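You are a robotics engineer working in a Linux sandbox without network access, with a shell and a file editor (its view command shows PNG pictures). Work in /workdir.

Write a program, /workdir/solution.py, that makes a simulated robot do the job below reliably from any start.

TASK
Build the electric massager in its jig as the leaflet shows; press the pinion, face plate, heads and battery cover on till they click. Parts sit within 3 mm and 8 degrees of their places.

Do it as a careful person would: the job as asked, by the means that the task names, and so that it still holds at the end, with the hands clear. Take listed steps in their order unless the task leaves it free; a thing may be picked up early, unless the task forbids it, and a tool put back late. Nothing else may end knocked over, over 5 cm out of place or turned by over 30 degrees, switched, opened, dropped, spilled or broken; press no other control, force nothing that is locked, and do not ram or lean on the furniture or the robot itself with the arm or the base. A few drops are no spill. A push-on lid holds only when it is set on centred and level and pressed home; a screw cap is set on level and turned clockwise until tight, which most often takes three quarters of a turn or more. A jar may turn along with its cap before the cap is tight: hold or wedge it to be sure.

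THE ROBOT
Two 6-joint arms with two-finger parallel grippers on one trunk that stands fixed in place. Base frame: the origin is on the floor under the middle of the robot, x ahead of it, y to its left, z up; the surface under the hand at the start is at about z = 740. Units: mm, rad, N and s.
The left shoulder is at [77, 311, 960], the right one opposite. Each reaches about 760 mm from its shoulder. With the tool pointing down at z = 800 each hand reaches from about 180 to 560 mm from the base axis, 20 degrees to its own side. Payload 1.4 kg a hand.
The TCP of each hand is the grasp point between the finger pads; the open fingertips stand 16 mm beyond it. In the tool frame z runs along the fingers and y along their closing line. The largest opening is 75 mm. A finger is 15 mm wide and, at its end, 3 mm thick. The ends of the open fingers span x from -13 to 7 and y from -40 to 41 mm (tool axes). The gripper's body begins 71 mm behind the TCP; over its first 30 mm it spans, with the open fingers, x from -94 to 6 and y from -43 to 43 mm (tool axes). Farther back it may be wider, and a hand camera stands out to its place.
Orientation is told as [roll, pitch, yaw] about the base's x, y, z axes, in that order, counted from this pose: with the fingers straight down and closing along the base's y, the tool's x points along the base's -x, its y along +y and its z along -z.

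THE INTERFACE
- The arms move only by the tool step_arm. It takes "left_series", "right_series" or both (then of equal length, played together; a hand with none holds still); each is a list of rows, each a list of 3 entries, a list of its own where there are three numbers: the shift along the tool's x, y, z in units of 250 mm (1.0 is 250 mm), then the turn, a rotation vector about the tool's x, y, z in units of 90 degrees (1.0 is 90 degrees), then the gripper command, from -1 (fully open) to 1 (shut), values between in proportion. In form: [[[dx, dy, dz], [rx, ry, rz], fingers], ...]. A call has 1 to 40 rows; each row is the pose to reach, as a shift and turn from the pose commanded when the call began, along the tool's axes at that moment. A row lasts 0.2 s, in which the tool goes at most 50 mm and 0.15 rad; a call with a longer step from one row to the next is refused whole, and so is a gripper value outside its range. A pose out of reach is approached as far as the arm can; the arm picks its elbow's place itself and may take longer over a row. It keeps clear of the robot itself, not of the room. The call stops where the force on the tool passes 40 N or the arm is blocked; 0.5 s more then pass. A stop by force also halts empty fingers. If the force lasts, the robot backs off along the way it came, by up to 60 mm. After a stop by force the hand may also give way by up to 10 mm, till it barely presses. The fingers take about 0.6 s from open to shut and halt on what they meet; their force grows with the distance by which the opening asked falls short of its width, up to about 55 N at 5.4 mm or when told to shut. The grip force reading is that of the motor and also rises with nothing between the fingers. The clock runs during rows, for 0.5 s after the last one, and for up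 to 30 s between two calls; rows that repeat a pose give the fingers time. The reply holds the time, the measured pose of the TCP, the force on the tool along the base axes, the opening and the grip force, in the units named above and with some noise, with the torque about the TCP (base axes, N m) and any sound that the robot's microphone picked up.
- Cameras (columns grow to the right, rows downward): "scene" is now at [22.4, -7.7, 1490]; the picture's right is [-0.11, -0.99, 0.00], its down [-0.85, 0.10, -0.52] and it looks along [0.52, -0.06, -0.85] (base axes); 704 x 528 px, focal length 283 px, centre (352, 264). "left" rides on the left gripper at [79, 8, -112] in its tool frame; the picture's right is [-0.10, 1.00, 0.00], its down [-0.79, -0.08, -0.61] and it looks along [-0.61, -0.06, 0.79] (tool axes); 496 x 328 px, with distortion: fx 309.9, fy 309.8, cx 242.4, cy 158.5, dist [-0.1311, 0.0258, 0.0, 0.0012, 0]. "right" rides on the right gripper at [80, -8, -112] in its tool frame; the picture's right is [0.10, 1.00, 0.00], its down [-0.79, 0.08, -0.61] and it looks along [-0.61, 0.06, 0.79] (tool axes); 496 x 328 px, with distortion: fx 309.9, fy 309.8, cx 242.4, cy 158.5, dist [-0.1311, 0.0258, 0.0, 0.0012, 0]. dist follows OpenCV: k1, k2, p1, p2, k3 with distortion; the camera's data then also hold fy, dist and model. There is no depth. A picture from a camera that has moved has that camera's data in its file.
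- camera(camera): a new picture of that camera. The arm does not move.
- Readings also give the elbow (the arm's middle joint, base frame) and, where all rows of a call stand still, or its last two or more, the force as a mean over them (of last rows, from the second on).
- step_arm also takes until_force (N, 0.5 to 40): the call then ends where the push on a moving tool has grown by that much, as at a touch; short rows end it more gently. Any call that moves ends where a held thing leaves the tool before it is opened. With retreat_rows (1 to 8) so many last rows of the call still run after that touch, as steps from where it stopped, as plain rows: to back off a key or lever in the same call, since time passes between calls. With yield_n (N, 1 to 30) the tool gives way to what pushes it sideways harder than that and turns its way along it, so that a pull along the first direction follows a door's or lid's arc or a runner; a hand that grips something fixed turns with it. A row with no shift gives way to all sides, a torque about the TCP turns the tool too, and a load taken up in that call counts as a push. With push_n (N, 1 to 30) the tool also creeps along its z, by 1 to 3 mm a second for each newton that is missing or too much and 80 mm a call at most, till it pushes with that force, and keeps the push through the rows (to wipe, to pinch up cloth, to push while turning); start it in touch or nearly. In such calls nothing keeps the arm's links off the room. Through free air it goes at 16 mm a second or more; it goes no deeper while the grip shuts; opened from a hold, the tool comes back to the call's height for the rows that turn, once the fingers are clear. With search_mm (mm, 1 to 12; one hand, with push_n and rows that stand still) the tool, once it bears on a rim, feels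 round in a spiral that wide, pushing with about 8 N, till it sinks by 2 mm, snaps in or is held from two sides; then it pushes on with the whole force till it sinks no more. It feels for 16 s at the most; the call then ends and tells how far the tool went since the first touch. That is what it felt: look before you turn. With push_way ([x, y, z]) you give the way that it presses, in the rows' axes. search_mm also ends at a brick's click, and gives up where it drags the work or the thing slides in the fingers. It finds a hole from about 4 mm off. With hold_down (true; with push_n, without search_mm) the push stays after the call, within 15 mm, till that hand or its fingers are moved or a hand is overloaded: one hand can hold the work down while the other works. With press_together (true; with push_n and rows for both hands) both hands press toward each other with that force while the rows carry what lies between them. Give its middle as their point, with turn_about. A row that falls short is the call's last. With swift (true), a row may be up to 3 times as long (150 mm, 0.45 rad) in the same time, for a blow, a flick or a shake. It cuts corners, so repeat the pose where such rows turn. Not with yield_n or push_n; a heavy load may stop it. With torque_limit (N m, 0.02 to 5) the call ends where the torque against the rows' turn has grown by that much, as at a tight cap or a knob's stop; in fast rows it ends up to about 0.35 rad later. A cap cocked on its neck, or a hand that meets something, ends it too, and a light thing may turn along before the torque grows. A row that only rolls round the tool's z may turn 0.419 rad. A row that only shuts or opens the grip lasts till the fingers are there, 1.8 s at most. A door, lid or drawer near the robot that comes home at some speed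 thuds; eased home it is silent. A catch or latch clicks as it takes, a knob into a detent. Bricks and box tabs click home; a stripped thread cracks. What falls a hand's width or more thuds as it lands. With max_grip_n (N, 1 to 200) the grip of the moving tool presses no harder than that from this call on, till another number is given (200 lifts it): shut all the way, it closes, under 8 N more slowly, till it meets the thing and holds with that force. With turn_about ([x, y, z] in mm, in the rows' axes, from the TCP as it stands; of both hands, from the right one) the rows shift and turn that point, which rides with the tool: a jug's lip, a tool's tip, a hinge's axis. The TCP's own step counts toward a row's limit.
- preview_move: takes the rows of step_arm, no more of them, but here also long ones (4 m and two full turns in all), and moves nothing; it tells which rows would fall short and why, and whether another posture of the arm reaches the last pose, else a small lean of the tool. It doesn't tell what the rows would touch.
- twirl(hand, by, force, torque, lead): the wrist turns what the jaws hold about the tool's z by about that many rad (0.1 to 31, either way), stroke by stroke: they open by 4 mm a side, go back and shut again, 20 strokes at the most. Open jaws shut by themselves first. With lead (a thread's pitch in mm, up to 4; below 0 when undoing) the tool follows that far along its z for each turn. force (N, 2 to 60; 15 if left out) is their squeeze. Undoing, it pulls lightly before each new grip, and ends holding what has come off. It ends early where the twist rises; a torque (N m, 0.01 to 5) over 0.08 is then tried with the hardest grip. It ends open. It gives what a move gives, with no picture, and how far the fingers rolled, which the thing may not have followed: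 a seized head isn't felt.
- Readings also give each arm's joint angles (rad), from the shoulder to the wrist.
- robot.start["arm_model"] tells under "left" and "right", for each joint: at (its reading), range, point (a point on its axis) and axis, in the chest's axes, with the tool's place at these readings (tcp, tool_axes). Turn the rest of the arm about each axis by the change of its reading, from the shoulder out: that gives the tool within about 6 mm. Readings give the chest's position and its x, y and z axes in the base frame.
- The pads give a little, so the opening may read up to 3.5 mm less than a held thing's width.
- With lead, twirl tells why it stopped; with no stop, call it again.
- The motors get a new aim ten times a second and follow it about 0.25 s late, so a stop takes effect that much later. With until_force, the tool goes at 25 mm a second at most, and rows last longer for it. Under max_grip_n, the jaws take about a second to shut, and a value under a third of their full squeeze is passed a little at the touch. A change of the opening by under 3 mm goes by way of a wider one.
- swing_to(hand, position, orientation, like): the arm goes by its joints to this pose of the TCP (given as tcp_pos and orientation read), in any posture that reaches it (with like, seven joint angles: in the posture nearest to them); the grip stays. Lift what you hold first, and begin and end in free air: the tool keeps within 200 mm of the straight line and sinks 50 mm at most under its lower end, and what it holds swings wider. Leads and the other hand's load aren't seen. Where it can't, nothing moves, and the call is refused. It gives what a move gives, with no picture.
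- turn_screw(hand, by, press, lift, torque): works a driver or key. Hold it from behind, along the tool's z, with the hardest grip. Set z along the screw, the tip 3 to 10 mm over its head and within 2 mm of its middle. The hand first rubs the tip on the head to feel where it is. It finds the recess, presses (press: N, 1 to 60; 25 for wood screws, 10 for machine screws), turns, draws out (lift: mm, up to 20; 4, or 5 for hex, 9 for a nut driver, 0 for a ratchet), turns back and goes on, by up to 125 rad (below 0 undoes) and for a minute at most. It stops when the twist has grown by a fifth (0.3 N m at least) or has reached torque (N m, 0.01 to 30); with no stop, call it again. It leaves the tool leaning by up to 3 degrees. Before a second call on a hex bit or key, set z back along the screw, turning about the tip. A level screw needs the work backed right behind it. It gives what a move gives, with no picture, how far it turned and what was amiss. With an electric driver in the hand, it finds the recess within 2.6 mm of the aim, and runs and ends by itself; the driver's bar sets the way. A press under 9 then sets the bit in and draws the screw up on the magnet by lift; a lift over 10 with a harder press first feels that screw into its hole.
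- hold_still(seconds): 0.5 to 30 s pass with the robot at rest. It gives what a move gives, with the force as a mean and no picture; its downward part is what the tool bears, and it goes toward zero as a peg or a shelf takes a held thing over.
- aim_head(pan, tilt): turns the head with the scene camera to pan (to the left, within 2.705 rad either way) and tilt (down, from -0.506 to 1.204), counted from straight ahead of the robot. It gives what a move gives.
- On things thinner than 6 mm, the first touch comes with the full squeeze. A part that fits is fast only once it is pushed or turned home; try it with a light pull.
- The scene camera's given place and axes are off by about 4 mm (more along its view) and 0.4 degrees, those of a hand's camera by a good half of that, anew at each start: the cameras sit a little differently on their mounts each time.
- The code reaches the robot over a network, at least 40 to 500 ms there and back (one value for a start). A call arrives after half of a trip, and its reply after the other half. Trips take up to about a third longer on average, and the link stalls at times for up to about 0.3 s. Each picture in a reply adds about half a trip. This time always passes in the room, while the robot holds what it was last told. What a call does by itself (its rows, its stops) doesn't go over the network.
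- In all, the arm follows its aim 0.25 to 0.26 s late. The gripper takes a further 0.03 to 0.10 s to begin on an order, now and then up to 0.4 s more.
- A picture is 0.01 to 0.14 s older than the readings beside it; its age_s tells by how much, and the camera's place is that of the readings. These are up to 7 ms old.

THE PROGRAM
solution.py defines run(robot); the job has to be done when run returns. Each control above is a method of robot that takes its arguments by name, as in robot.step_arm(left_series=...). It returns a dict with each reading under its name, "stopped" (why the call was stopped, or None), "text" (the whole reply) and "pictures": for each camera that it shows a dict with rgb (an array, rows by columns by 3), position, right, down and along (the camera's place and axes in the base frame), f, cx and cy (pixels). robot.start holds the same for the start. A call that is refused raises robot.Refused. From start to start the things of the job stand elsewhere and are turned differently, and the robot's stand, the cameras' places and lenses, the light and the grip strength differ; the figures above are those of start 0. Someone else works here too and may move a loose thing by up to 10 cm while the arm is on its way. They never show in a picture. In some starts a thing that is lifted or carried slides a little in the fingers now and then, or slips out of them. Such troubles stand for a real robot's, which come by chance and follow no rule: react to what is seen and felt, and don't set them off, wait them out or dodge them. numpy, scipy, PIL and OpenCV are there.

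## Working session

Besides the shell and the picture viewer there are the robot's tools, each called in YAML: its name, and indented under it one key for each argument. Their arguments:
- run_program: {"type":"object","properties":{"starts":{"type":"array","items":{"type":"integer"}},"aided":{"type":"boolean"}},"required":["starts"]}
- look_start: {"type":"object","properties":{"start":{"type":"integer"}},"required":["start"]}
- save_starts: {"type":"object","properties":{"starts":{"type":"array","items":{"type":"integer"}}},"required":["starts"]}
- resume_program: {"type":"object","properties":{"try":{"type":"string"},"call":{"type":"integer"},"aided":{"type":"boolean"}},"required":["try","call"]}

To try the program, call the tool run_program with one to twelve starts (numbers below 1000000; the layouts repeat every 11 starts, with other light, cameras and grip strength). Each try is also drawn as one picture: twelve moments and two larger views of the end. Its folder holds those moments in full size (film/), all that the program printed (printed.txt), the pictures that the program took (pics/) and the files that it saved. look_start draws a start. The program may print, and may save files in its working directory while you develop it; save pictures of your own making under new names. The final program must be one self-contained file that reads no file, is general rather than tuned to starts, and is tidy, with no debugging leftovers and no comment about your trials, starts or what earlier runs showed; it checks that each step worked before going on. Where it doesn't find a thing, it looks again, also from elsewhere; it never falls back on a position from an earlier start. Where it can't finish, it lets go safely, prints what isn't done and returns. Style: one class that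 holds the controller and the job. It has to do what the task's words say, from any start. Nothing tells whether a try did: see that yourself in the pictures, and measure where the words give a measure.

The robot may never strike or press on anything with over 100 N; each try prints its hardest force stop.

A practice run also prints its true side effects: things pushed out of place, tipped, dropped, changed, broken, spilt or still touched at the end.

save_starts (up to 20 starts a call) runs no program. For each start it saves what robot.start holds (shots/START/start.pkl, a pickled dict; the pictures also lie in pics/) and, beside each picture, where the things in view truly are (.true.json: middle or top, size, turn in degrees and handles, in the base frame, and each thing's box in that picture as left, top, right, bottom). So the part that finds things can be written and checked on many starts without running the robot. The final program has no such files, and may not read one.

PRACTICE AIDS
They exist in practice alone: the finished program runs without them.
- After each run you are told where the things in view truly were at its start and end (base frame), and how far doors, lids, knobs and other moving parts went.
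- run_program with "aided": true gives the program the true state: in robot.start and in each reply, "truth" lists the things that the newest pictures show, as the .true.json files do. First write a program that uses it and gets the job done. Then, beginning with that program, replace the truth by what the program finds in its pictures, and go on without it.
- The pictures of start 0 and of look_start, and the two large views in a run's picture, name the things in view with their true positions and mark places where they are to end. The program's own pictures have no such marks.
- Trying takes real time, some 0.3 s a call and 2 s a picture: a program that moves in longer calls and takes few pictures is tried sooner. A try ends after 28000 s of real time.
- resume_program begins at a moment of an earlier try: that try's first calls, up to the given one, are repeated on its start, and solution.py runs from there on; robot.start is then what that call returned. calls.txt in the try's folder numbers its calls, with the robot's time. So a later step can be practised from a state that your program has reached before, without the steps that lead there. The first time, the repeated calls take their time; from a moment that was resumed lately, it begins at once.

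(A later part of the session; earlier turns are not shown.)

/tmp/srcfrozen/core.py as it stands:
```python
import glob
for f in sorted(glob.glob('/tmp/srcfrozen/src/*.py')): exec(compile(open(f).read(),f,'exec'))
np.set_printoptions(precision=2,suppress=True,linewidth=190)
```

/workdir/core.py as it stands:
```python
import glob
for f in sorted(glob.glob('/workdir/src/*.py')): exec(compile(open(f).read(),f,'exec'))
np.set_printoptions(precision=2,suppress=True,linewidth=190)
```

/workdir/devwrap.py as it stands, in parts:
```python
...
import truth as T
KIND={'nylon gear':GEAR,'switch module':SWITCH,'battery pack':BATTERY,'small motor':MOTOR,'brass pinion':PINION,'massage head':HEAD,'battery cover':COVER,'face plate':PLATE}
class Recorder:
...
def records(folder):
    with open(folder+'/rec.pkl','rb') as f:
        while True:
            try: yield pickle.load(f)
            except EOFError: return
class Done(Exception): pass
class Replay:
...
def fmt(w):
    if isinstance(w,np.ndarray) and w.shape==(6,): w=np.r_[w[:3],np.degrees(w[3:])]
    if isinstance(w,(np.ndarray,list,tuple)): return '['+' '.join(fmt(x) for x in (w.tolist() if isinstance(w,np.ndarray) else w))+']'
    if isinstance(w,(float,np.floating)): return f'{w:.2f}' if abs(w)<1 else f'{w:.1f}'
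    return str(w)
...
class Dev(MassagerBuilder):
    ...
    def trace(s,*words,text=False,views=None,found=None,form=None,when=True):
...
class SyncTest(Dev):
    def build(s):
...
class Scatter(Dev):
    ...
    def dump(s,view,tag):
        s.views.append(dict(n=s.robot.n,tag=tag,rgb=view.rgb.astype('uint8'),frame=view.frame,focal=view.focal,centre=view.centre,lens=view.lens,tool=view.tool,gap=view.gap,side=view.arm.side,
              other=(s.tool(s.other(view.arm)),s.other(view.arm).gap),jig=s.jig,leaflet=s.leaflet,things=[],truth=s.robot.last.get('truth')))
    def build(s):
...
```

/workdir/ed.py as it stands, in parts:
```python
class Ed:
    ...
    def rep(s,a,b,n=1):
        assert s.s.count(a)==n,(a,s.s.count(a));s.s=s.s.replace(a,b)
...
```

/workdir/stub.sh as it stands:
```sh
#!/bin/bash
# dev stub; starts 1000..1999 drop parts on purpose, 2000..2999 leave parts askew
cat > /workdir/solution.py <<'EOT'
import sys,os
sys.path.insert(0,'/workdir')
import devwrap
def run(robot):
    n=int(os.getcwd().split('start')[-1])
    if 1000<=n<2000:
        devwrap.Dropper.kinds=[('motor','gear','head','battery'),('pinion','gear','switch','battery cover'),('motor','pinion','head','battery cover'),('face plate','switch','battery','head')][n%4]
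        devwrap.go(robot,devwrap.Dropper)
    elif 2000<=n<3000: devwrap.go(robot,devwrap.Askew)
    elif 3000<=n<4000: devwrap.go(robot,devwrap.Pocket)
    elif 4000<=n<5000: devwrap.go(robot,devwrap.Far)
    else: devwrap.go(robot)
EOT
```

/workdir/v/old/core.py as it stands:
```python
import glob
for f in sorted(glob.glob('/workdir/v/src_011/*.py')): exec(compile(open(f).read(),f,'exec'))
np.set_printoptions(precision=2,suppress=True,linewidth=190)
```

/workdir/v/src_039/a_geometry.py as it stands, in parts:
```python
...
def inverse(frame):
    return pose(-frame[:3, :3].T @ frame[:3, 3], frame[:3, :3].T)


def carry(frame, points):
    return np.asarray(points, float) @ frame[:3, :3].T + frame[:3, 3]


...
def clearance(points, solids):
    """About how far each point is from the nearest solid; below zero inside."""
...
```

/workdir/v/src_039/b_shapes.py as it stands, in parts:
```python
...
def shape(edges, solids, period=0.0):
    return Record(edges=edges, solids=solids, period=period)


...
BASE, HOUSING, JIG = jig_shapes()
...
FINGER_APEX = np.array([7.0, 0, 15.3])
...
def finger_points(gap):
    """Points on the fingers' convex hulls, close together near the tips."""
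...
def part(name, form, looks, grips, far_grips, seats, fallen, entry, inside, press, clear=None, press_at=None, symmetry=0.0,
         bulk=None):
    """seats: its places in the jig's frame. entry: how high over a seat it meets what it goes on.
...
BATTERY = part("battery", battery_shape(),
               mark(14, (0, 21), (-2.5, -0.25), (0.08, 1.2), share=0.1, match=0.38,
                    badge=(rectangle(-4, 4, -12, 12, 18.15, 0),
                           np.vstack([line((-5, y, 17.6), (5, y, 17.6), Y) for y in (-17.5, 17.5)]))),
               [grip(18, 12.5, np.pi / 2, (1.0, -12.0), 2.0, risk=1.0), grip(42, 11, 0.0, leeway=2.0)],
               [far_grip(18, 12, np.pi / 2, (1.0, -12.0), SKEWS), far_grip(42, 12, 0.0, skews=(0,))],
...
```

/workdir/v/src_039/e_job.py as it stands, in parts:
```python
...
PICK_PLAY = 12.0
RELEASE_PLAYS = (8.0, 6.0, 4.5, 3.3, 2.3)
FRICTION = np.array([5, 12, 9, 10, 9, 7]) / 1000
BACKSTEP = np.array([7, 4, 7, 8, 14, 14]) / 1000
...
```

```bash
cd /workdir && cat > t45.py <<'EOF'
from devwrap import *
for run in ('040_start167','035_start112','034_start101','036_start123','036_start134','036_start145'):
    L=open(f'runs/{run}/trace.txt').read().split('\n')
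    i=max(k for k,l in enumerate(L) if 'PLAN battery True' in l)
    n=int(next(l for l in L[i:] if 'release' in l).split()[0])
    print(run,n,[l for l in L[i:] if 'release' in l][0],[l for l in L[i:] if 'pressed' in l][0])
    for k,(name,kw,r) in enumerate(records('runs/'+run)):
        if n-2<=k<=n+3 and name=='step_arm':
            print('  ',k,len(kw['left_series']),np.array(r['left_tcp_pos']),np.array(r['left_contact_force']),np.array(r['left_moment']),r['left_finger_gap'],r['left_grasp_force'],round((1-kw['left_series'][-1][2])*37.5,1),r.get('heard'))
EOF
python3 t45.py
```

```text
040_start167 355 355 t785 release 2.3  355 t785 pressed [0.60 0.37 -0.89] [-0.20 0.50 5.8] 4 
   353 17 [573.8  50.5 803.2] [0.1 1.3 0.5] [ 0.05  0.04 -0.03] 16.7 58.5 0.0 None
   354 2 [574.2  50.2 802.3] [-0.3 -0.4  2.1] [0.06 0.   0.  ] 16.7 58.4 0.0 None
   355 4 [574.4  51.  801.2] [-0.2  0.5  5.8] [ 0.06 -0.15  0.01] 16.7 57.9 0.0 None
   356 2 [575.   50.7 802.4] [-6.2  4.4 -0.1] [-0.02 -0.03 -0.02] 16.7 58.4 0.0 None
   357 2 [575.5  51.9 802.7] [ 1.1  1.  -0.1] [ 0.   -0.01  0.02] 19.6 0.0 20.2 pop
   358 10 [575.3  51.7 841.9] [ 0.4  0.2 -1.2] [-0.03 -0.02 -0.04] 19.6 0.0 20.2 None
035_start112 353 353 t765 release 2.3  353 t765 pressed [1.2 0.72 -1.0] [2.4 -1.1 8.2] 4 
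   351 16 [585.3  49.8 805.2] [0.6 0.3 1.9] [-0.01  0.05 -0.03] 16.6 58.1 0.0 None
   352 2 [585.5  49.7 802. ] [-0.9  0.3  1.1] [0.01 0.07 0.  ] 16.6 57.6 0.0 None
   353 3 [585.3  50.9 801.2] [ 2.4 -1.1  8.2] [-0.03  0.07  0.02] 16.6 57.7 0.0 None
   354 2 [586.1  50.  802.2] [ 0.5 -0.6  2.1] [0.   0.02 0.04] 16.6 57.6 0.0 None
   355 2 [586.2  50.5 802.2] [ 1.5 -0.7  0.3] [-0.01  0.03 -0.04] 19.6 0.0 20.1 pop
   356 10 [585.9  51.9 841.1] [ 0.  -0.3 -1.5] [0. 0. 0.] 19.6 0.1 20.1 None
034_start101 344 344 t804 release 2.3  344 t804 pressed [-0.03 1.2 -0.64] [0.20 -0.20 6.7] 4 
   343 17 [587.6  50.6 801.5] [0.6 0.6 1.4] [ 0.03  0.04 -0.03] 16.6 57.6 0.0 None
   344 3 [587.6  51.3 800.6] [ 0.2 -0.2  6.7] [0.   0.17 0.  ] 16.6 58.3 0.0 None
   345 2 [588.8  52.3 801.8] [ 2.6 -3.5  0.2] [ 0.    0.07 -0.02] 16.6 58.4 0.0 None
   346 2 [588.9  51.3 802. ] [ 1.2 -1.5  0. ] [ 0.01  0.   -0.01] 19.6 0.0 20.1 pop
   347 10 [588.3  52.4 842. ] [-1.2  0.7 -1.5] [-0.03 -0.05 -0.01] 19.6 0.0 20.1 None
036_start123 386 386 t864 release 3.3  386 t864 pressed [2.7 0.12 -0.97] [2.5 -1.3 7.3] 4 
   384 17 [573.9  50.6 806.5] [0.3 0.2 1.7] [ 0.    0.06 -0.04] 16.8 58.0 0.0 None
   385 2 [574.7  50.8 802.8] [1.2 0.8 1.4] [0.02 0.03 0.01] 16.8 58.2 0.0 None
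   386 3 [574.5  51.3 802.3] [ 2.5 -1.3  7.3] [ 0.05 -0.01  0.04] 16.8 57.8 0.0 None
   387 2 [575.8  52.4 803. ] [-1.7  1.1  0.5] [ 0.01  0.04 -0.01] 16.8 57.7 0.0 None
   388 2 [575.7  51.7 803.3] [ 0.5 -0.1  0.7] [0.02 0.06 0.03] 21.6 0.1 21.3 None
   389 10 [575.2  52.2 842.3] [-0.1 -0.1 -1.1] [ 0.02 -0.02  0.01] 21.6 0.1 21.3 None
036_start134 355 355 t759 release 3.3  355 t759 pressed [1.4 0.03 -1.2] [0.40 -0.10 5.7] 4 
   353 17 [574.4  50.3 806.4] [-0.5  0.   2.2] [-0.01  0.06 -0.03] 16.8 57.9 0.0 None
   354 2 [574.7  50.2 802.9] [-0.9  1.6  3.3] [-0.01  0.06 -0.03] 16.8 58.1 0.0 None
   355 3 [574.6  50.8 802.5] [ 0.4 -0.1  5.7] [0.   0.08 0.01] 16.8 57.3 0.0 None
   356 2 [575.5  50.7 803.7] [-0.1  0.9 -0.4] [-0.05 -0.03 -0.02] 16.8 57.8 0.0 None
   357 2 [575.3  50.4 803.5] [-1.1  0.3 -0.8] [-0.01 -0.03 -0.01] 21.7 0.0 21.3 None
   358 10 [574.3  52.7 839.8] [-2.7  1.9 -1.7] [-0.02 -0.04  0.02] 21.7 0.1 21.3 None
036_start145 354 354 t750 release 2.3  354 t750 pressed [2.3 0.31 -1.5] [0.50 -0.60 6.7] 4 
   352 17 [574.6  51.2 805.9] [0.3 1.  1.8] [ 0.03  0.05 -0.03] 16.8 58.2 0.0 None
   353 2 [574.8  50.8 802.6] [ 1.9 -0.7  1.5] [ 0.03  0.04 -0.07] 16.8 57.3 0.0 None
   354 3 [575.   52.  801.5] [ 0.5 -0.6  6.7] [0.04 0.   0.03] 16.8 57.9 0.0 None
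   355 2 [576.2  52.  803. ] [ 2.2 -1.4 -0.1] [-0.01  0.02  0.05] 16.8 57.9 0.0 None
   356 2 [576.   51.6 802.8] [-1.1 -0.2 -0.2] [-0.01 -0.03  0.01] 20.6 0.0 20.3 None
   357 10 [575.8  52.3 842.2] [ 0.1  0.6 -1.5] [-0.01 -0.03 -0.02] 20.6 0.1 20.3 None
```

```bash
cd /workdir && cat > t46.py <<'EOF'
from devwrap import *
import glob,collections
rows=[]
for run in sorted(glob.glob('runs/040_*')+glob.glob('runs/036_*')+glob.glob('runs/035_start1??')+glob.glob('runs/034_start1??')):
    last={};ask={}
    for k,(name,kw,r) in enumerate(records(run)):
        if name=='step_arm':
            for side in('left','right'):
                if side+'_series' in kw:
                    a=(1-kw[side+'_series'][-1][2])*37.5
                    if side in last and abs(a-ask.get(side,75))>0.01 and a>0.01 and abs(a-last[side])<6.5:
                        rows.append((a-last[side],r[side+'_finger_gap']-a,last[side],ask[side],run[5:],k,r.get('heard'),r['time_s']-t))
                    ask[side]=a
        if 'left_finger_gap' in r: last={s:r[s+'_finger_gap'] for s in('left','right')};t=r['time_s']
by=collections.defaultdict(list)
for r in rows: by[(round(r[0],1),round(r[2]/2)*2,r[3]==0)].append(r)
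for k in sorted(by): print(k,len(by[k]),'end-asked',np.round(sorted(x[1] for x in by[k]),1)[[0,len(by[k])//2,-1]],'below',sum(x[1]<-0.2 for x in by[k]),'dt',np.round(sorted(x[7] for x in by[k]),1)[[0,len(by[k])//2,-1]])
for r in rows:
    if r[0]<4: print(fmt(list(r)))
EOF
python3 t46.py | cut -c1-160 | head -90
```

```text
(-6.0, 34, False) 1 end-asked [-0.2 -0.2 -0.2] below 0 dt [7.3 7.3 7.3]
(-5.9, 34, False) 2 end-asked [-0.2 -0.2 -0.2] below 0 dt [5.1 8.3 8.3]
(-5.8, 34, False) 3 end-asked [-0.2 -0.2 -0.1] below 0 dt [4.2 5.6 5.7]
(-5.7, 34, False) 5 end-asked [-0.6 -0.5 -0.1] below 3 dt [4.3 4.8 8.4]
(-5.6, 34, False) 10 end-asked [-0.5 -0.4 -0.3] below 10 dt [4.2 5.8 7.3]
(-5.5, 34, False) 1 end-asked [-0.4 -0.4 -0.4] below 1 dt [4. 4. 4.]
(-5.4, 34, False) 3 end-asked [-0.3  0.5  0.5] below 1 dt [5.1 5.4 5.9]
(-4.9, 28, False) 1 end-asked [-0.4 -0.4 -0.4] below 1 dt [7. 7. 7.]
(-4.7, 28, False) 1 end-asked [-0.4 -0.4 -0.4] below 1 dt [7. 7. 7.]
(-3.8, 34, False) 1 end-asked [-0.2 -0.2 -0.2] below 0 dt [5.9 5.9 5.9]
(-3.7, 34, False) 1 end-asked [-0.5 -0.5 -0.5] below 1 dt [5.8 5.8 5.8]
(-3.6, 34, False) 2 end-asked [-0.2  0.4  0.4] below 0 dt [5.8 5.9 5.9]
(-3.4, 34, False) 1 end-asked [0.4 0.4 0.4] below 0 dt [6. 6. 6.]
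(-2.5, 26, False) 2 end-asked [-0.1  0.6  0.6] below 0 dt [4.6 6.9 6.9]
(-2.4, 26, False) 6 end-asked [-0.2  0.4  0.5] below 0 dt [3.8 5.6 7.1]
(-2.3, 26, False) 2 end-asked [0.1 0.2 0.2] below 0 dt [4.3 6.4 6.4]
(-2.2, 26, False) 8 end-asked [-0.4  0.1  0.4] below 1 dt [4.2 5.  6.8]
(-2.1, 26, False) 1 end-asked [0. 0. 0.] below 0 dt [5.1 5.1 5.1]
(-1.8, 26, False) 1 end-asked [-0.4 -0.4 -0.4] below 1 dt [5.2 5.2 5.2]
(-1.5, 26, False) 6 end-asked [-0.4  0.3  0.4] below 1 dt [4.  5.7 6. ]
(-1.4, 26, False) 6 end-asked [0.  0.3 0.5] below 0 dt [4.2 5.  6.2]
(-1.3, 26, False) 4 end-asked [-0.2  0.4  0.4] below 0 dt [4.7 5.6 5.9]
(-1.2, 26, False) 3 end-asked [0.  0.4 0.5] below 0 dt [4.  4.5 5.9]
(-0.7, 28, False) 1 end-asked [0.7 0.7 0.7] below 0 dt [3.7 3.7 3.7]
(0.3, 28, False) 1 end-asked [-0.3 -0.3 -0.3] below 1 dt [4.5 4.5 4.5]
(0.8, 66, False) 1 end-asked [-0.8 -0.8 -0.8] below 1 dt [11.8 11.8 11.8]
(1.0, 64, False) 1 end-asked [0.1 0.1 0.1] below 0 dt [12. 12. 12.]
(1.0, 68, False) 3 end-asked [-0.2  0.   0.1] below 1 dt [4.3 4.5 4.7]
(1.1, 66, False) 1 end-asked [-0.1 -0.1 -0.1] below 0 dt [4.5 4.5 4.5]
(1.2, 22, False) 3 end-asked [-0.2 -0.2  0. ] below 0 dt [4.3 5.4 7. ]
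(1.2, 36, False) 3 end-asked [-0.3 -0.2 -0.2] below 3 dt [6.7 6.8 6.9]
(1.2, 52, False) 1 end-asked [0. 0. 0.] below 0 dt [5.4 5.4 5.4]
(1.5, 22, False) 2 end-asked [-0.4 -0.4 -0.4] below 2 dt [4.4 6.7 6.7]
(1.5, 36, False) 1 end-asked [-0.3 -0.3 -0.3] below 1 dt [5.5 5.5 5.5]
(1.6, 22, False) 1 end-asked [0.4 0.4 0.4] below 0 dt [4.1 4.1 4.1]
(1.6, 26, False) 2 end-asked [-0.2  0.3  0.3] below 0 dt [5.6 5.7 5.7]
(1.7, 26, False) 2 end-asked [0.3 0.5 0.5] below 0 dt [7.2 9.4 9.4]
(1.8, 26, False) 1 end-asked [0.3 0.3 0.3] below 0 dt [5.6 5.6 5.6]
(2.4, 28, False) 1 end-asked [0.4 0.4 0.4] below 0 dt [5.8 5.8 5.8]
(2.8, 66, False) 1 end-asked [0.4 0.4 0.4] below 0 dt [3.6 3.6 3.6]
(3.2, 20, False) 2 end-asked [-0.2 -0.2 -0.2] below 0 dt [3.8 4.6 4.6]
(3.2, 22, True) 1 end-asked [-0.2 -0.2 -0.2] below 1 dt [1. 1. 1.]
(3.3, 20, False) 1 end-asked [-0.2 -0.2 -0.2] below 0 dt [3.9 3.9 3.9]
(3.3, 22, True) 1 end-asked [-0.3 -0.3 -0.3] below 1 dt [1. 1. 1.]
(3.4, 26, False) 1 end-asked [-0.2 -0.2 -0.2] below 0 dt [4.7 4.7 4.7]
(3.5, 14, True) 35 end-asked [-0.6  0.3  0.6] below 10 dt [1.  1.1 1.9]
(3.5, 16, True) 4 end-asked [-0.6 -0.5  0.3] below 3 dt [0.9 1.2 1.5]
(3.5, 22, True) 35 end-asked [-2.4 -0.3  0.6] below 18 dt [1.  1.1 1.6]
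(3.5, 24, True) 23 end-asked [-0.6 -0.5  0.6] below 17 dt [0.9 1.1 1.6]
(3.5, 40, True) 3 end-asked [-0.5 -0.5 -0.5] below 3 dt [1.  1.  1.1]
(3.5, 52, True) 8 end-asked [-0.5 -0.3  0.6] below 6 dt [1.  1.1 1.3]
(3.5, 54, True) 1 end-asked [0.5 0.5 0.5] below 0 dt [1. 1. 1.]
(3.6, 22, True) 1 end-asked [0.4 0.4 0.4] below 0 dt [0.9 0.9 0.9]
(3.7, 22, True) 1 end-asked [0.2 0.2 0.2] below 0 dt [1.2 1.2 1.2]
(3.9, 20, False) 1 end-asked [-0.2 -0.2 -0.2] below 0 dt [4.2 4.2 4.2]
(4.0, 20, False) 4 end-asked [-0.3 -0.2 -0.1] below 2 dt [4.5 5.3 6.1]
(4.1, 20, False) 13 end-asked [-0.2 -0.2  0. ] below 0 dt [4.4 6.1 9. ]
(4.1, 34, False) 1 end-asked [-0.3 -0.3 -0.3] below 1 dt [6.5 6.5 6.5]
(4.2, 20, False) 33 end-asked [-0.4 -0.2  0. ] below 7 dt [4.1 5.3 7.4]
(4.2, 34, False) 15 end-asked [-0.4 -0.2  0. ] below 12 dt [3.8 6.3 9.7]
(4.3, 20, False) 37 end-asked [-0.5 -0.3 -0.2] below 23 dt [4.4 5.2 8.7]
(4.3, 34, False) 14 end-asked [-0.4 -0.3  0. ] below 12 dt [4.8 6.5 9. ]
(4.4, 20, False) 15 end-asked [-0.6 -0.3 -0.2] below 14 dt [4.3 5.4 7.3]
(4.4, 34, False) 17 end-asked [-0.4 -0.3  0.4] below 14 dt [ 4.1  6.9 10. ]
(4.5, 16, True) 2 end-asked [0.3 0.4 0.4] below 0 dt [1. 1. 1.]
(4.5, 20, False) 5 end-asked [-0.5 -0.3 -0.2] below 4 dt [4.5 4.7 6.9]
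(4.5, 24, True) 6 end-asked [-0.5 -0.3  0.5] below 4 dt [1.1 1.3 1.7]
(4.5, 34, False) 2 end-asked [-0.6  0.5  0.5] below 1 dt [6.  6.1 6.1]
(4.6, 20, False) 5 end-asked [-0.5  0.3  0.5] below 1 dt [4.  4.4 5.4]
(4.6, 34, False) 6 end-asked [-0.4  0.4  0.5] below 1 dt [6.2 6.8 7.9]
(4.7, 20, False) 3 end-asked [0.2 0.3 0.3] below 0 dt [4.4 4.8 6. ]
(4.7, 34, False) 4 end-asked [0.3 0.4 0.5] below 0 dt [4.8 5.3 5.3]
(4.8, 20, False) 4 end-asked [0.1 0.2 0.3] below 0 dt [3.8 4.3 4.6]
(4.9, 20, False) 8 end-asked [0.1 0.1 0.1] below 0 dt [4.7 5.6 8. ]
(5.0, 20, False) 6 end-asked [-0.1  0.1  0.2] below 0 dt [4.1 5.4 5.6]
(5.1, 18, False) 5 end-asked [-0.1 -0.1  0.1] below 0 dt [4.6 5.5 6.4]
(5.2, 18, False) 1 end-asked [-0.2 -0.2 -0.2] below 0 dt [4.4 4.4 4.4]
(5.7, 14, True) 1 end-asked [0.2 0.2 0.2] below 0 dt [1.3 1.3 1.3]
(5.7, 24, True) 5 end-asked [0.2 0.3 0.4] below 0 dt [0.9 1.1 1.3]
(6.0, 0, True) 5 end-asked [-0.1 -0.   0.1] below 0 dt [1.  1.2 1.4]
(6.0, 14, True) 2 end-asked [-0.1  0.   0. ] below 0 dt [1.3 1.3 1.3]
(6.0, 16, True) 1 end-asked [-0.3 -0.3 -0.3] below 1 dt [1.4 1.4 1.4]
(6.0, 52, True) 1 end-asked [0. 0. 0.] below 0 dt [1.2 1.2 1.2]
(6.0, 54, True) 1 end-asked [0.3 0.3 0.3] below 0 dt [1.3 1.3 1.3]
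(6.2, 24, False) 1 end-asked [-0.4 -0.4 -0.4] below 1 dt [5.9 5.9 5.9]
[3.5 0.30 22.4 0.00 034_start100 60 None 1.1]
[-2.2 0.10 26.2 25.9 034_start100 63 None 4.2]
[3.5 -0.40 24.8 0.00 034_start100 227 None 1.1]
[-5.7 -0.10 33.7 34.0 034_start100 248 None 4.4]
[3.5 -0.40 14.6 0.00 034_start100 260 None 1.1]
```

```bash
cd /workdir && cat > t47.py <<'EOF'
from devwrap import *
class R(Dev):
    def trace(s,*w,**k): pass
    def look_at_housing(s,arm):
        v=super().look_at_housing(arm);s.off=v.tool@inverse(s.tool(arm));s.v=v;return v
    def release(s,arm):
        s.rel=arm.held;super().release(arm);s.rel=None
    def set_gap(s,arm,gap):
        t=getattr(s,'rel',None)
        if t and t.part is BATTERY: s.report(arm,t)
        super().set_gap(arm,gap)
        if t and t.part is BATTERY:
            s.report(arm,t);pickle.dump((s.v.rgb,s.v.frame,s.v.tool,s.jig),open('v/bat.pkl','wb'));raise Done('ok')
    def report(s,arm,t):
        tool=s.off@s.tool(arm);loc=inverse(s.jig)@tool
        print(s.robot.n,'gap',arm.gap,'tool',loc[:3,3],'y axis',loc[:3,1],'z',loc[:3,2],'apex',carry(loc,FINGER_APEX))
        P=carry(tool,finger_points(arm.gap))
        for name,fr,so in [(x.part.name,x.frame,x.part.shape.solids) for x in s.things if x.seated and x.part.name in('face plate','head','switch')]+[('jig',s.jig,JIG.solids)]:
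            c=clearance(carry(inverse(fr),P),so);print('   ',name,round(c.min(),1),carry(inverse(s.jig),P[c.argmin()]),finger_points(arm.gap)[c.argmin()])
try: R(Replay(sys.argv[1])).build()
except Done as e: print(e)
EOF
python3 t47.py runs/040_start167; python3 - <<'EOF'
import cv2
im=cv2.imread('/workdir/runs/040_start167/pics/'+sorted(f for f in __import__('os').listdir('/workdir/runs/040_start167/pics') if f.endswith('png') and f[:3].isdigit())[0])
from devwrap import *
R=list(records('runs/040_start167'))
ims=[np.ascontiguousarray(np.asarray(R[n][2]['pictures']['left']['rgb'],np.uint8)[::-1,::-1,::-1][90:270,150:350]) for n in (350,352)]
ims=[cv2.resize((255*(i/255.)**0.6).astype(np.uint8),None,fx=4,fy=4,interpolation=cv2.INTER_CUBIC) for i in ims]
cv2.imwrite('v/m.png',np.hstack(ims))
EOF
```

```text
356 gap 16.7 tool [-18.74 -65.94  65.58] y axis [-0.  1.  0.] z [ 0.58  0.   -0.82] apex [-15.64 -65.91  49.04]
    head 51.8 [ -4.05 -42.98 124.95] [-46.23  23.04 -40.  ]
    face plate 5.8 [-12.52 -51.26  68.78] [-6.92 14.68  1.  ]
    head 23.0 [ -0.81 -48.72  97.85] [-33.25  17.25 -16.  ]
    head 14.1 [-24.41 -44.38  88.56] [ -8.61  21.6  -22.  ]
    head 43.3 [-34.06 -35.81 118.48] [-17.97  30.23 -52.  ]
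    switch 3.2 [-18.04 -78.38  52.58] [  6.92 -12.47  11.  ]
    jig 5.6 [-15.22 -76.75  48.45] [  7.   -10.85  16.  ]
357 gap 19.6 tool [-18.24 -64.71  65.9 ] y axis [-0.  1.  0.] z [ 0.58  0.   -0.82] apex [-15.13 -64.66  49.36]
    head 49.5 [  2.51 -42.5  122.31] [-49.53  22.3  -34.  ]
    face plate 3.7 [ -6.28 -50.21  67.07] [-10.46  14.48   6.  ]
    head 21.7 [ -1.11 -46.93  92.17] [-29.18  17.8  -11.5 ]
    head 12.7 [-19.87 -43.68  84.43] [ -9.39  21.09 -16.  ]
    head 41.2 [-28.54 -31.63 129.79] [-28.5   33.27 -58.  ]
    switch 3.3 [-17.51 -78.6   52.88] [  6.92 -13.92  11.  ]
    jig 4.1 [-10.99 -49.85  63.74] [-4.69 14.83  6.  ]
ok
```

View /workdir/v/m.png

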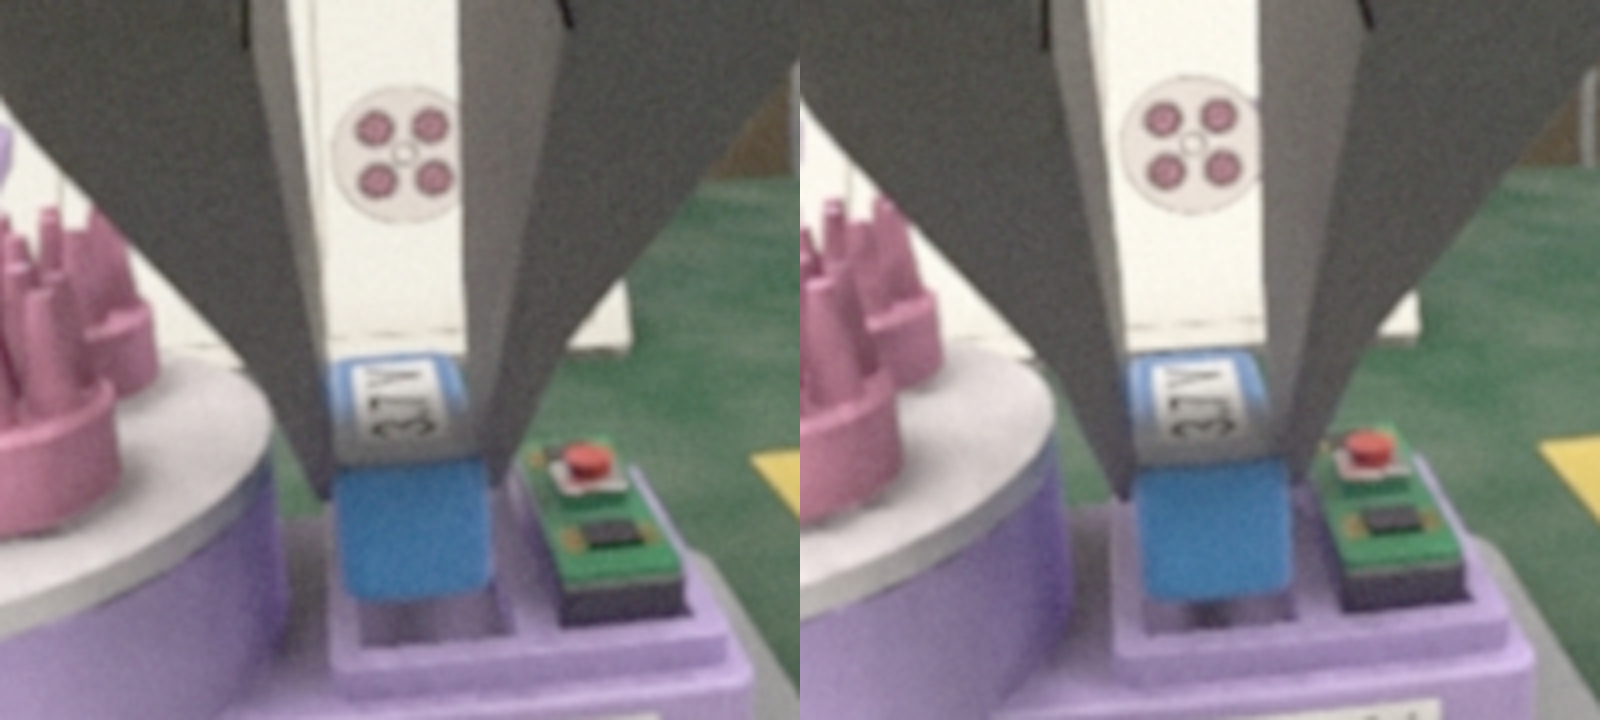

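```bash
cd /workdir && cat >> t46.py <<'EOF'
print('-----')
E=sorted((round(r[0]+r[2],1),round(r[0]+r[2]+r[1],1)) for r in rows)
by=collections.defaultdict(list)
for a,e in E: by[e].append(a)
print([(e,min(v),max(v),len(v)) for e,v in sorted(by.items())])
rel=[r for r in rows if r[3]==0 and r[2]>5]
for lo,hi in((0,2.95),(2.95,3.15),(3.15,3.6),(3.6,4.2),(4.2,7)):
    s=[r for r in rel if lo<=r[0]+r[1]<hi];print(lo,hi,len(s),'dt',np.round(np.percentile([r[7] for r in s],[10,50,90]),2),'pops',sum(r[6]=='pop' for r in s))
EOF
python3 t46.py | sed -n '/^-----/,$p' | fold -w 220; python3 tplan.py 0 1 2 3 4 5 6 7 8 9 10 > v/p_old.txt; python3 - <<'EOF'
from ed import Ed
with Ed('e_job.py') as e:
    e.rep("RELEASE_PLAYS = (8.0, 6.0, 4.5, 3.3, 2.3)\n","# The fingers open in steps of about 1 mm, and make a change of under 3 mm by way of a wider one.\nRELEASE_PLAYS = (8.0, 6.0, 4.5, 3.3, 2.6)\n")
EOF
python3 tplan.py 0 1 2 3 4 5 6 7 8 9 10 > v/p_new.txt; python3 - <<'EOF'
a=open('/workdir/v/p_old.txt').read().split('\n');b=open('/workdir/v/p_new.txt').read().split('\n')
import re
for x,y in zip(a,b):
    X=x.split('; ');Y=y.split('; ');f=lambda s:re.sub(r' r-?\d+/.*','',s)
    print(x[:5],len(X),len(Y),[(p,q) for p,q in zip(X,Y) if f(p)!=f(q)],'NONE' in x,'NONE' in y)
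EOF
```

```text
-----
[(5.9, 6.0, 6.0, 2), (6.0, 6.0, 6.0, 2), (6.1, 6.0, 6.0, 1), (17.6, 18.1, 18.2, 2), (17.7, 18.1, 18.1, 4), (17.8, 18.1, 18.1, 4), (18.5, 18.2, 18.2, 2), (18.6, 18.2, 18.3, 7), (18.7, 18.2, 18.3, 9), (18.8, 18.2, 18.4, 5)
, (18.9, 18.3, 18.3, 2), (19.6, 20.1, 20.2, 3), (20.5, 20.3, 20.3, 1), (20.6, 20.3, 20.3, 1), (20.7, 21.0, 21.0, 1), (20.8, 20.8, 20.9, 2), (21.6, 21.3, 21.3, 1), (21.7, 21.3, 21.3, 1), (23.4, 24.0, 24.0, 1), (23.5, 24.0
, 25.9, 12), (23.6, 24.0, 24.0, 21), (23.7, 24.0, 24.0, 25), (23.8, 24.0, 24.0, 50), (23.9, 24.0, 24.0, 21), (24.0, 24.0, 25.9, 10), (24.1, 24.0, 24.0, 21), (24.2, 24.0, 24.0, 7), (24.3, 24.0, 24.0, 8), (24.4, 24.0, 24.0
, 11), (24.5, 24.0, 24.0, 4), (24.6, 24.0, 24.0, 1), (25.2, 25.7, 25.8, 3), (25.3, 25.7, 25.8, 4), (25.4, 25.6, 25.9, 6), (25.5, 25.8, 25.9, 5), (26.1, 25.9, 25.9, 1), (26.2, 25.8, 26.0, 8), (26.3, 25.9, 26.1, 2), (26.4,
 25.8, 26.1, 6), (26.5, 26.0, 26.0, 2), (27.4, 27.9, 28.0, 4), (27.5, 28.0, 28.0, 8), (27.6, 28.0, 28.2, 7), (27.7, 28.0, 28.2, 7), (27.8, 28.0, 28.3, 12), (27.9, 28.0, 28.3, 4), (28.3, 28.0, 28.0, 3), (28.5, 28.0, 28.0,
 3), (28.6, 28.1, 29.1, 4), (28.7, 28.0, 28.4, 3), (28.8, 29.2, 29.2, 1), (28.9, 28.3, 29.2, 2), (29.0, 28.4, 28.4, 1), (29.5, 30.0, 30.0, 1), (29.6, 29.1, 30.0, 2), (29.8, 29.3, 30.0, 4), (30.4, 30.0, 30.2, 6), (30.6, 3
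0.2, 30.2, 1), (30.7, 30.3, 30.3, 1), (37.4, 38.0, 38.0, 1), (37.6, 38.0, 38.0, 12), (37.7, 38.0, 38.0, 14), (37.8, 38.0, 38.0, 18), (37.9, 38.0, 38.0, 1), (38.0, 38.0, 38.0, 4), (38.3, 38.0, 38.0, 1), (38.4, 38.0, 38.0,
 9), (38.5, 38.0, 38.0, 3), (43.7, 44.2, 44.2, 3), (54.0, 54.0, 54.0, 1), (55.9, 56.3, 56.4, 3), (56.0, 56.3, 56.4, 3), (57.0, 56.5, 56.5, 1), (57.1, 56.5, 56.6, 2), (59.0, 59.0, 59.0, 1), (61.1, 60.8, 60.8, 1), (65.2, 6
6.0, 66.0, 1), (66.1, 66.0, 66.0, 1), (67.8, 68.0, 68.0, 1), (67.9, 68.0, 68.0, 1), (68.0, 68.0, 68.0, 1), (68.1, 68.0, 68.0, 1), (68.4, 68.0, 68.0, 1)]
0 2.95 8 dt [1.   1.   1.29] pops 1
2.95 3.15 43 dt [1.  1.1 1.3] pops 2
3.15 3.6 8 dt [1.   1.   1.16] pops 0
3.6 4.2 58 dt [1.  1.1 1.5] pops 0
4.2 7 15 dt [1.  1.3 1.3] pops 0
== 0  16 16 [] False False
== 1  16 16 [] False False
== 2  17 17 [] False False
== 3  17 17 [] True True
== 4  18 18 [] False False
== 5  16 16 [] False False
== 6  17 17 [] False False
== 7  15 15 [('head r w26 L25 y-30 r5/5 s569 m2.9', 'head r w26 L25 y-20 r5/5 s561 m2.9'), ('head r w26 L35 y40 r5/4 s439 m2.8', 'head r w26 L35 y50 r5/4 s416 m2.8')] False False
== 8  17 17 [('head r w26 L40 y10 r5/4 s517 m2.4', 'head r w26 L40 y40 r5/5 s439 m2.4')] False False
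== 9  16 16 [] False False
== 10 16 16 [] False False
 1 1 [] False False
```

```bash
cd /workdir && rm -rf v/src_041 && cp -r src v/src_041 && ./stub.sh
```

```text
(no output)
```

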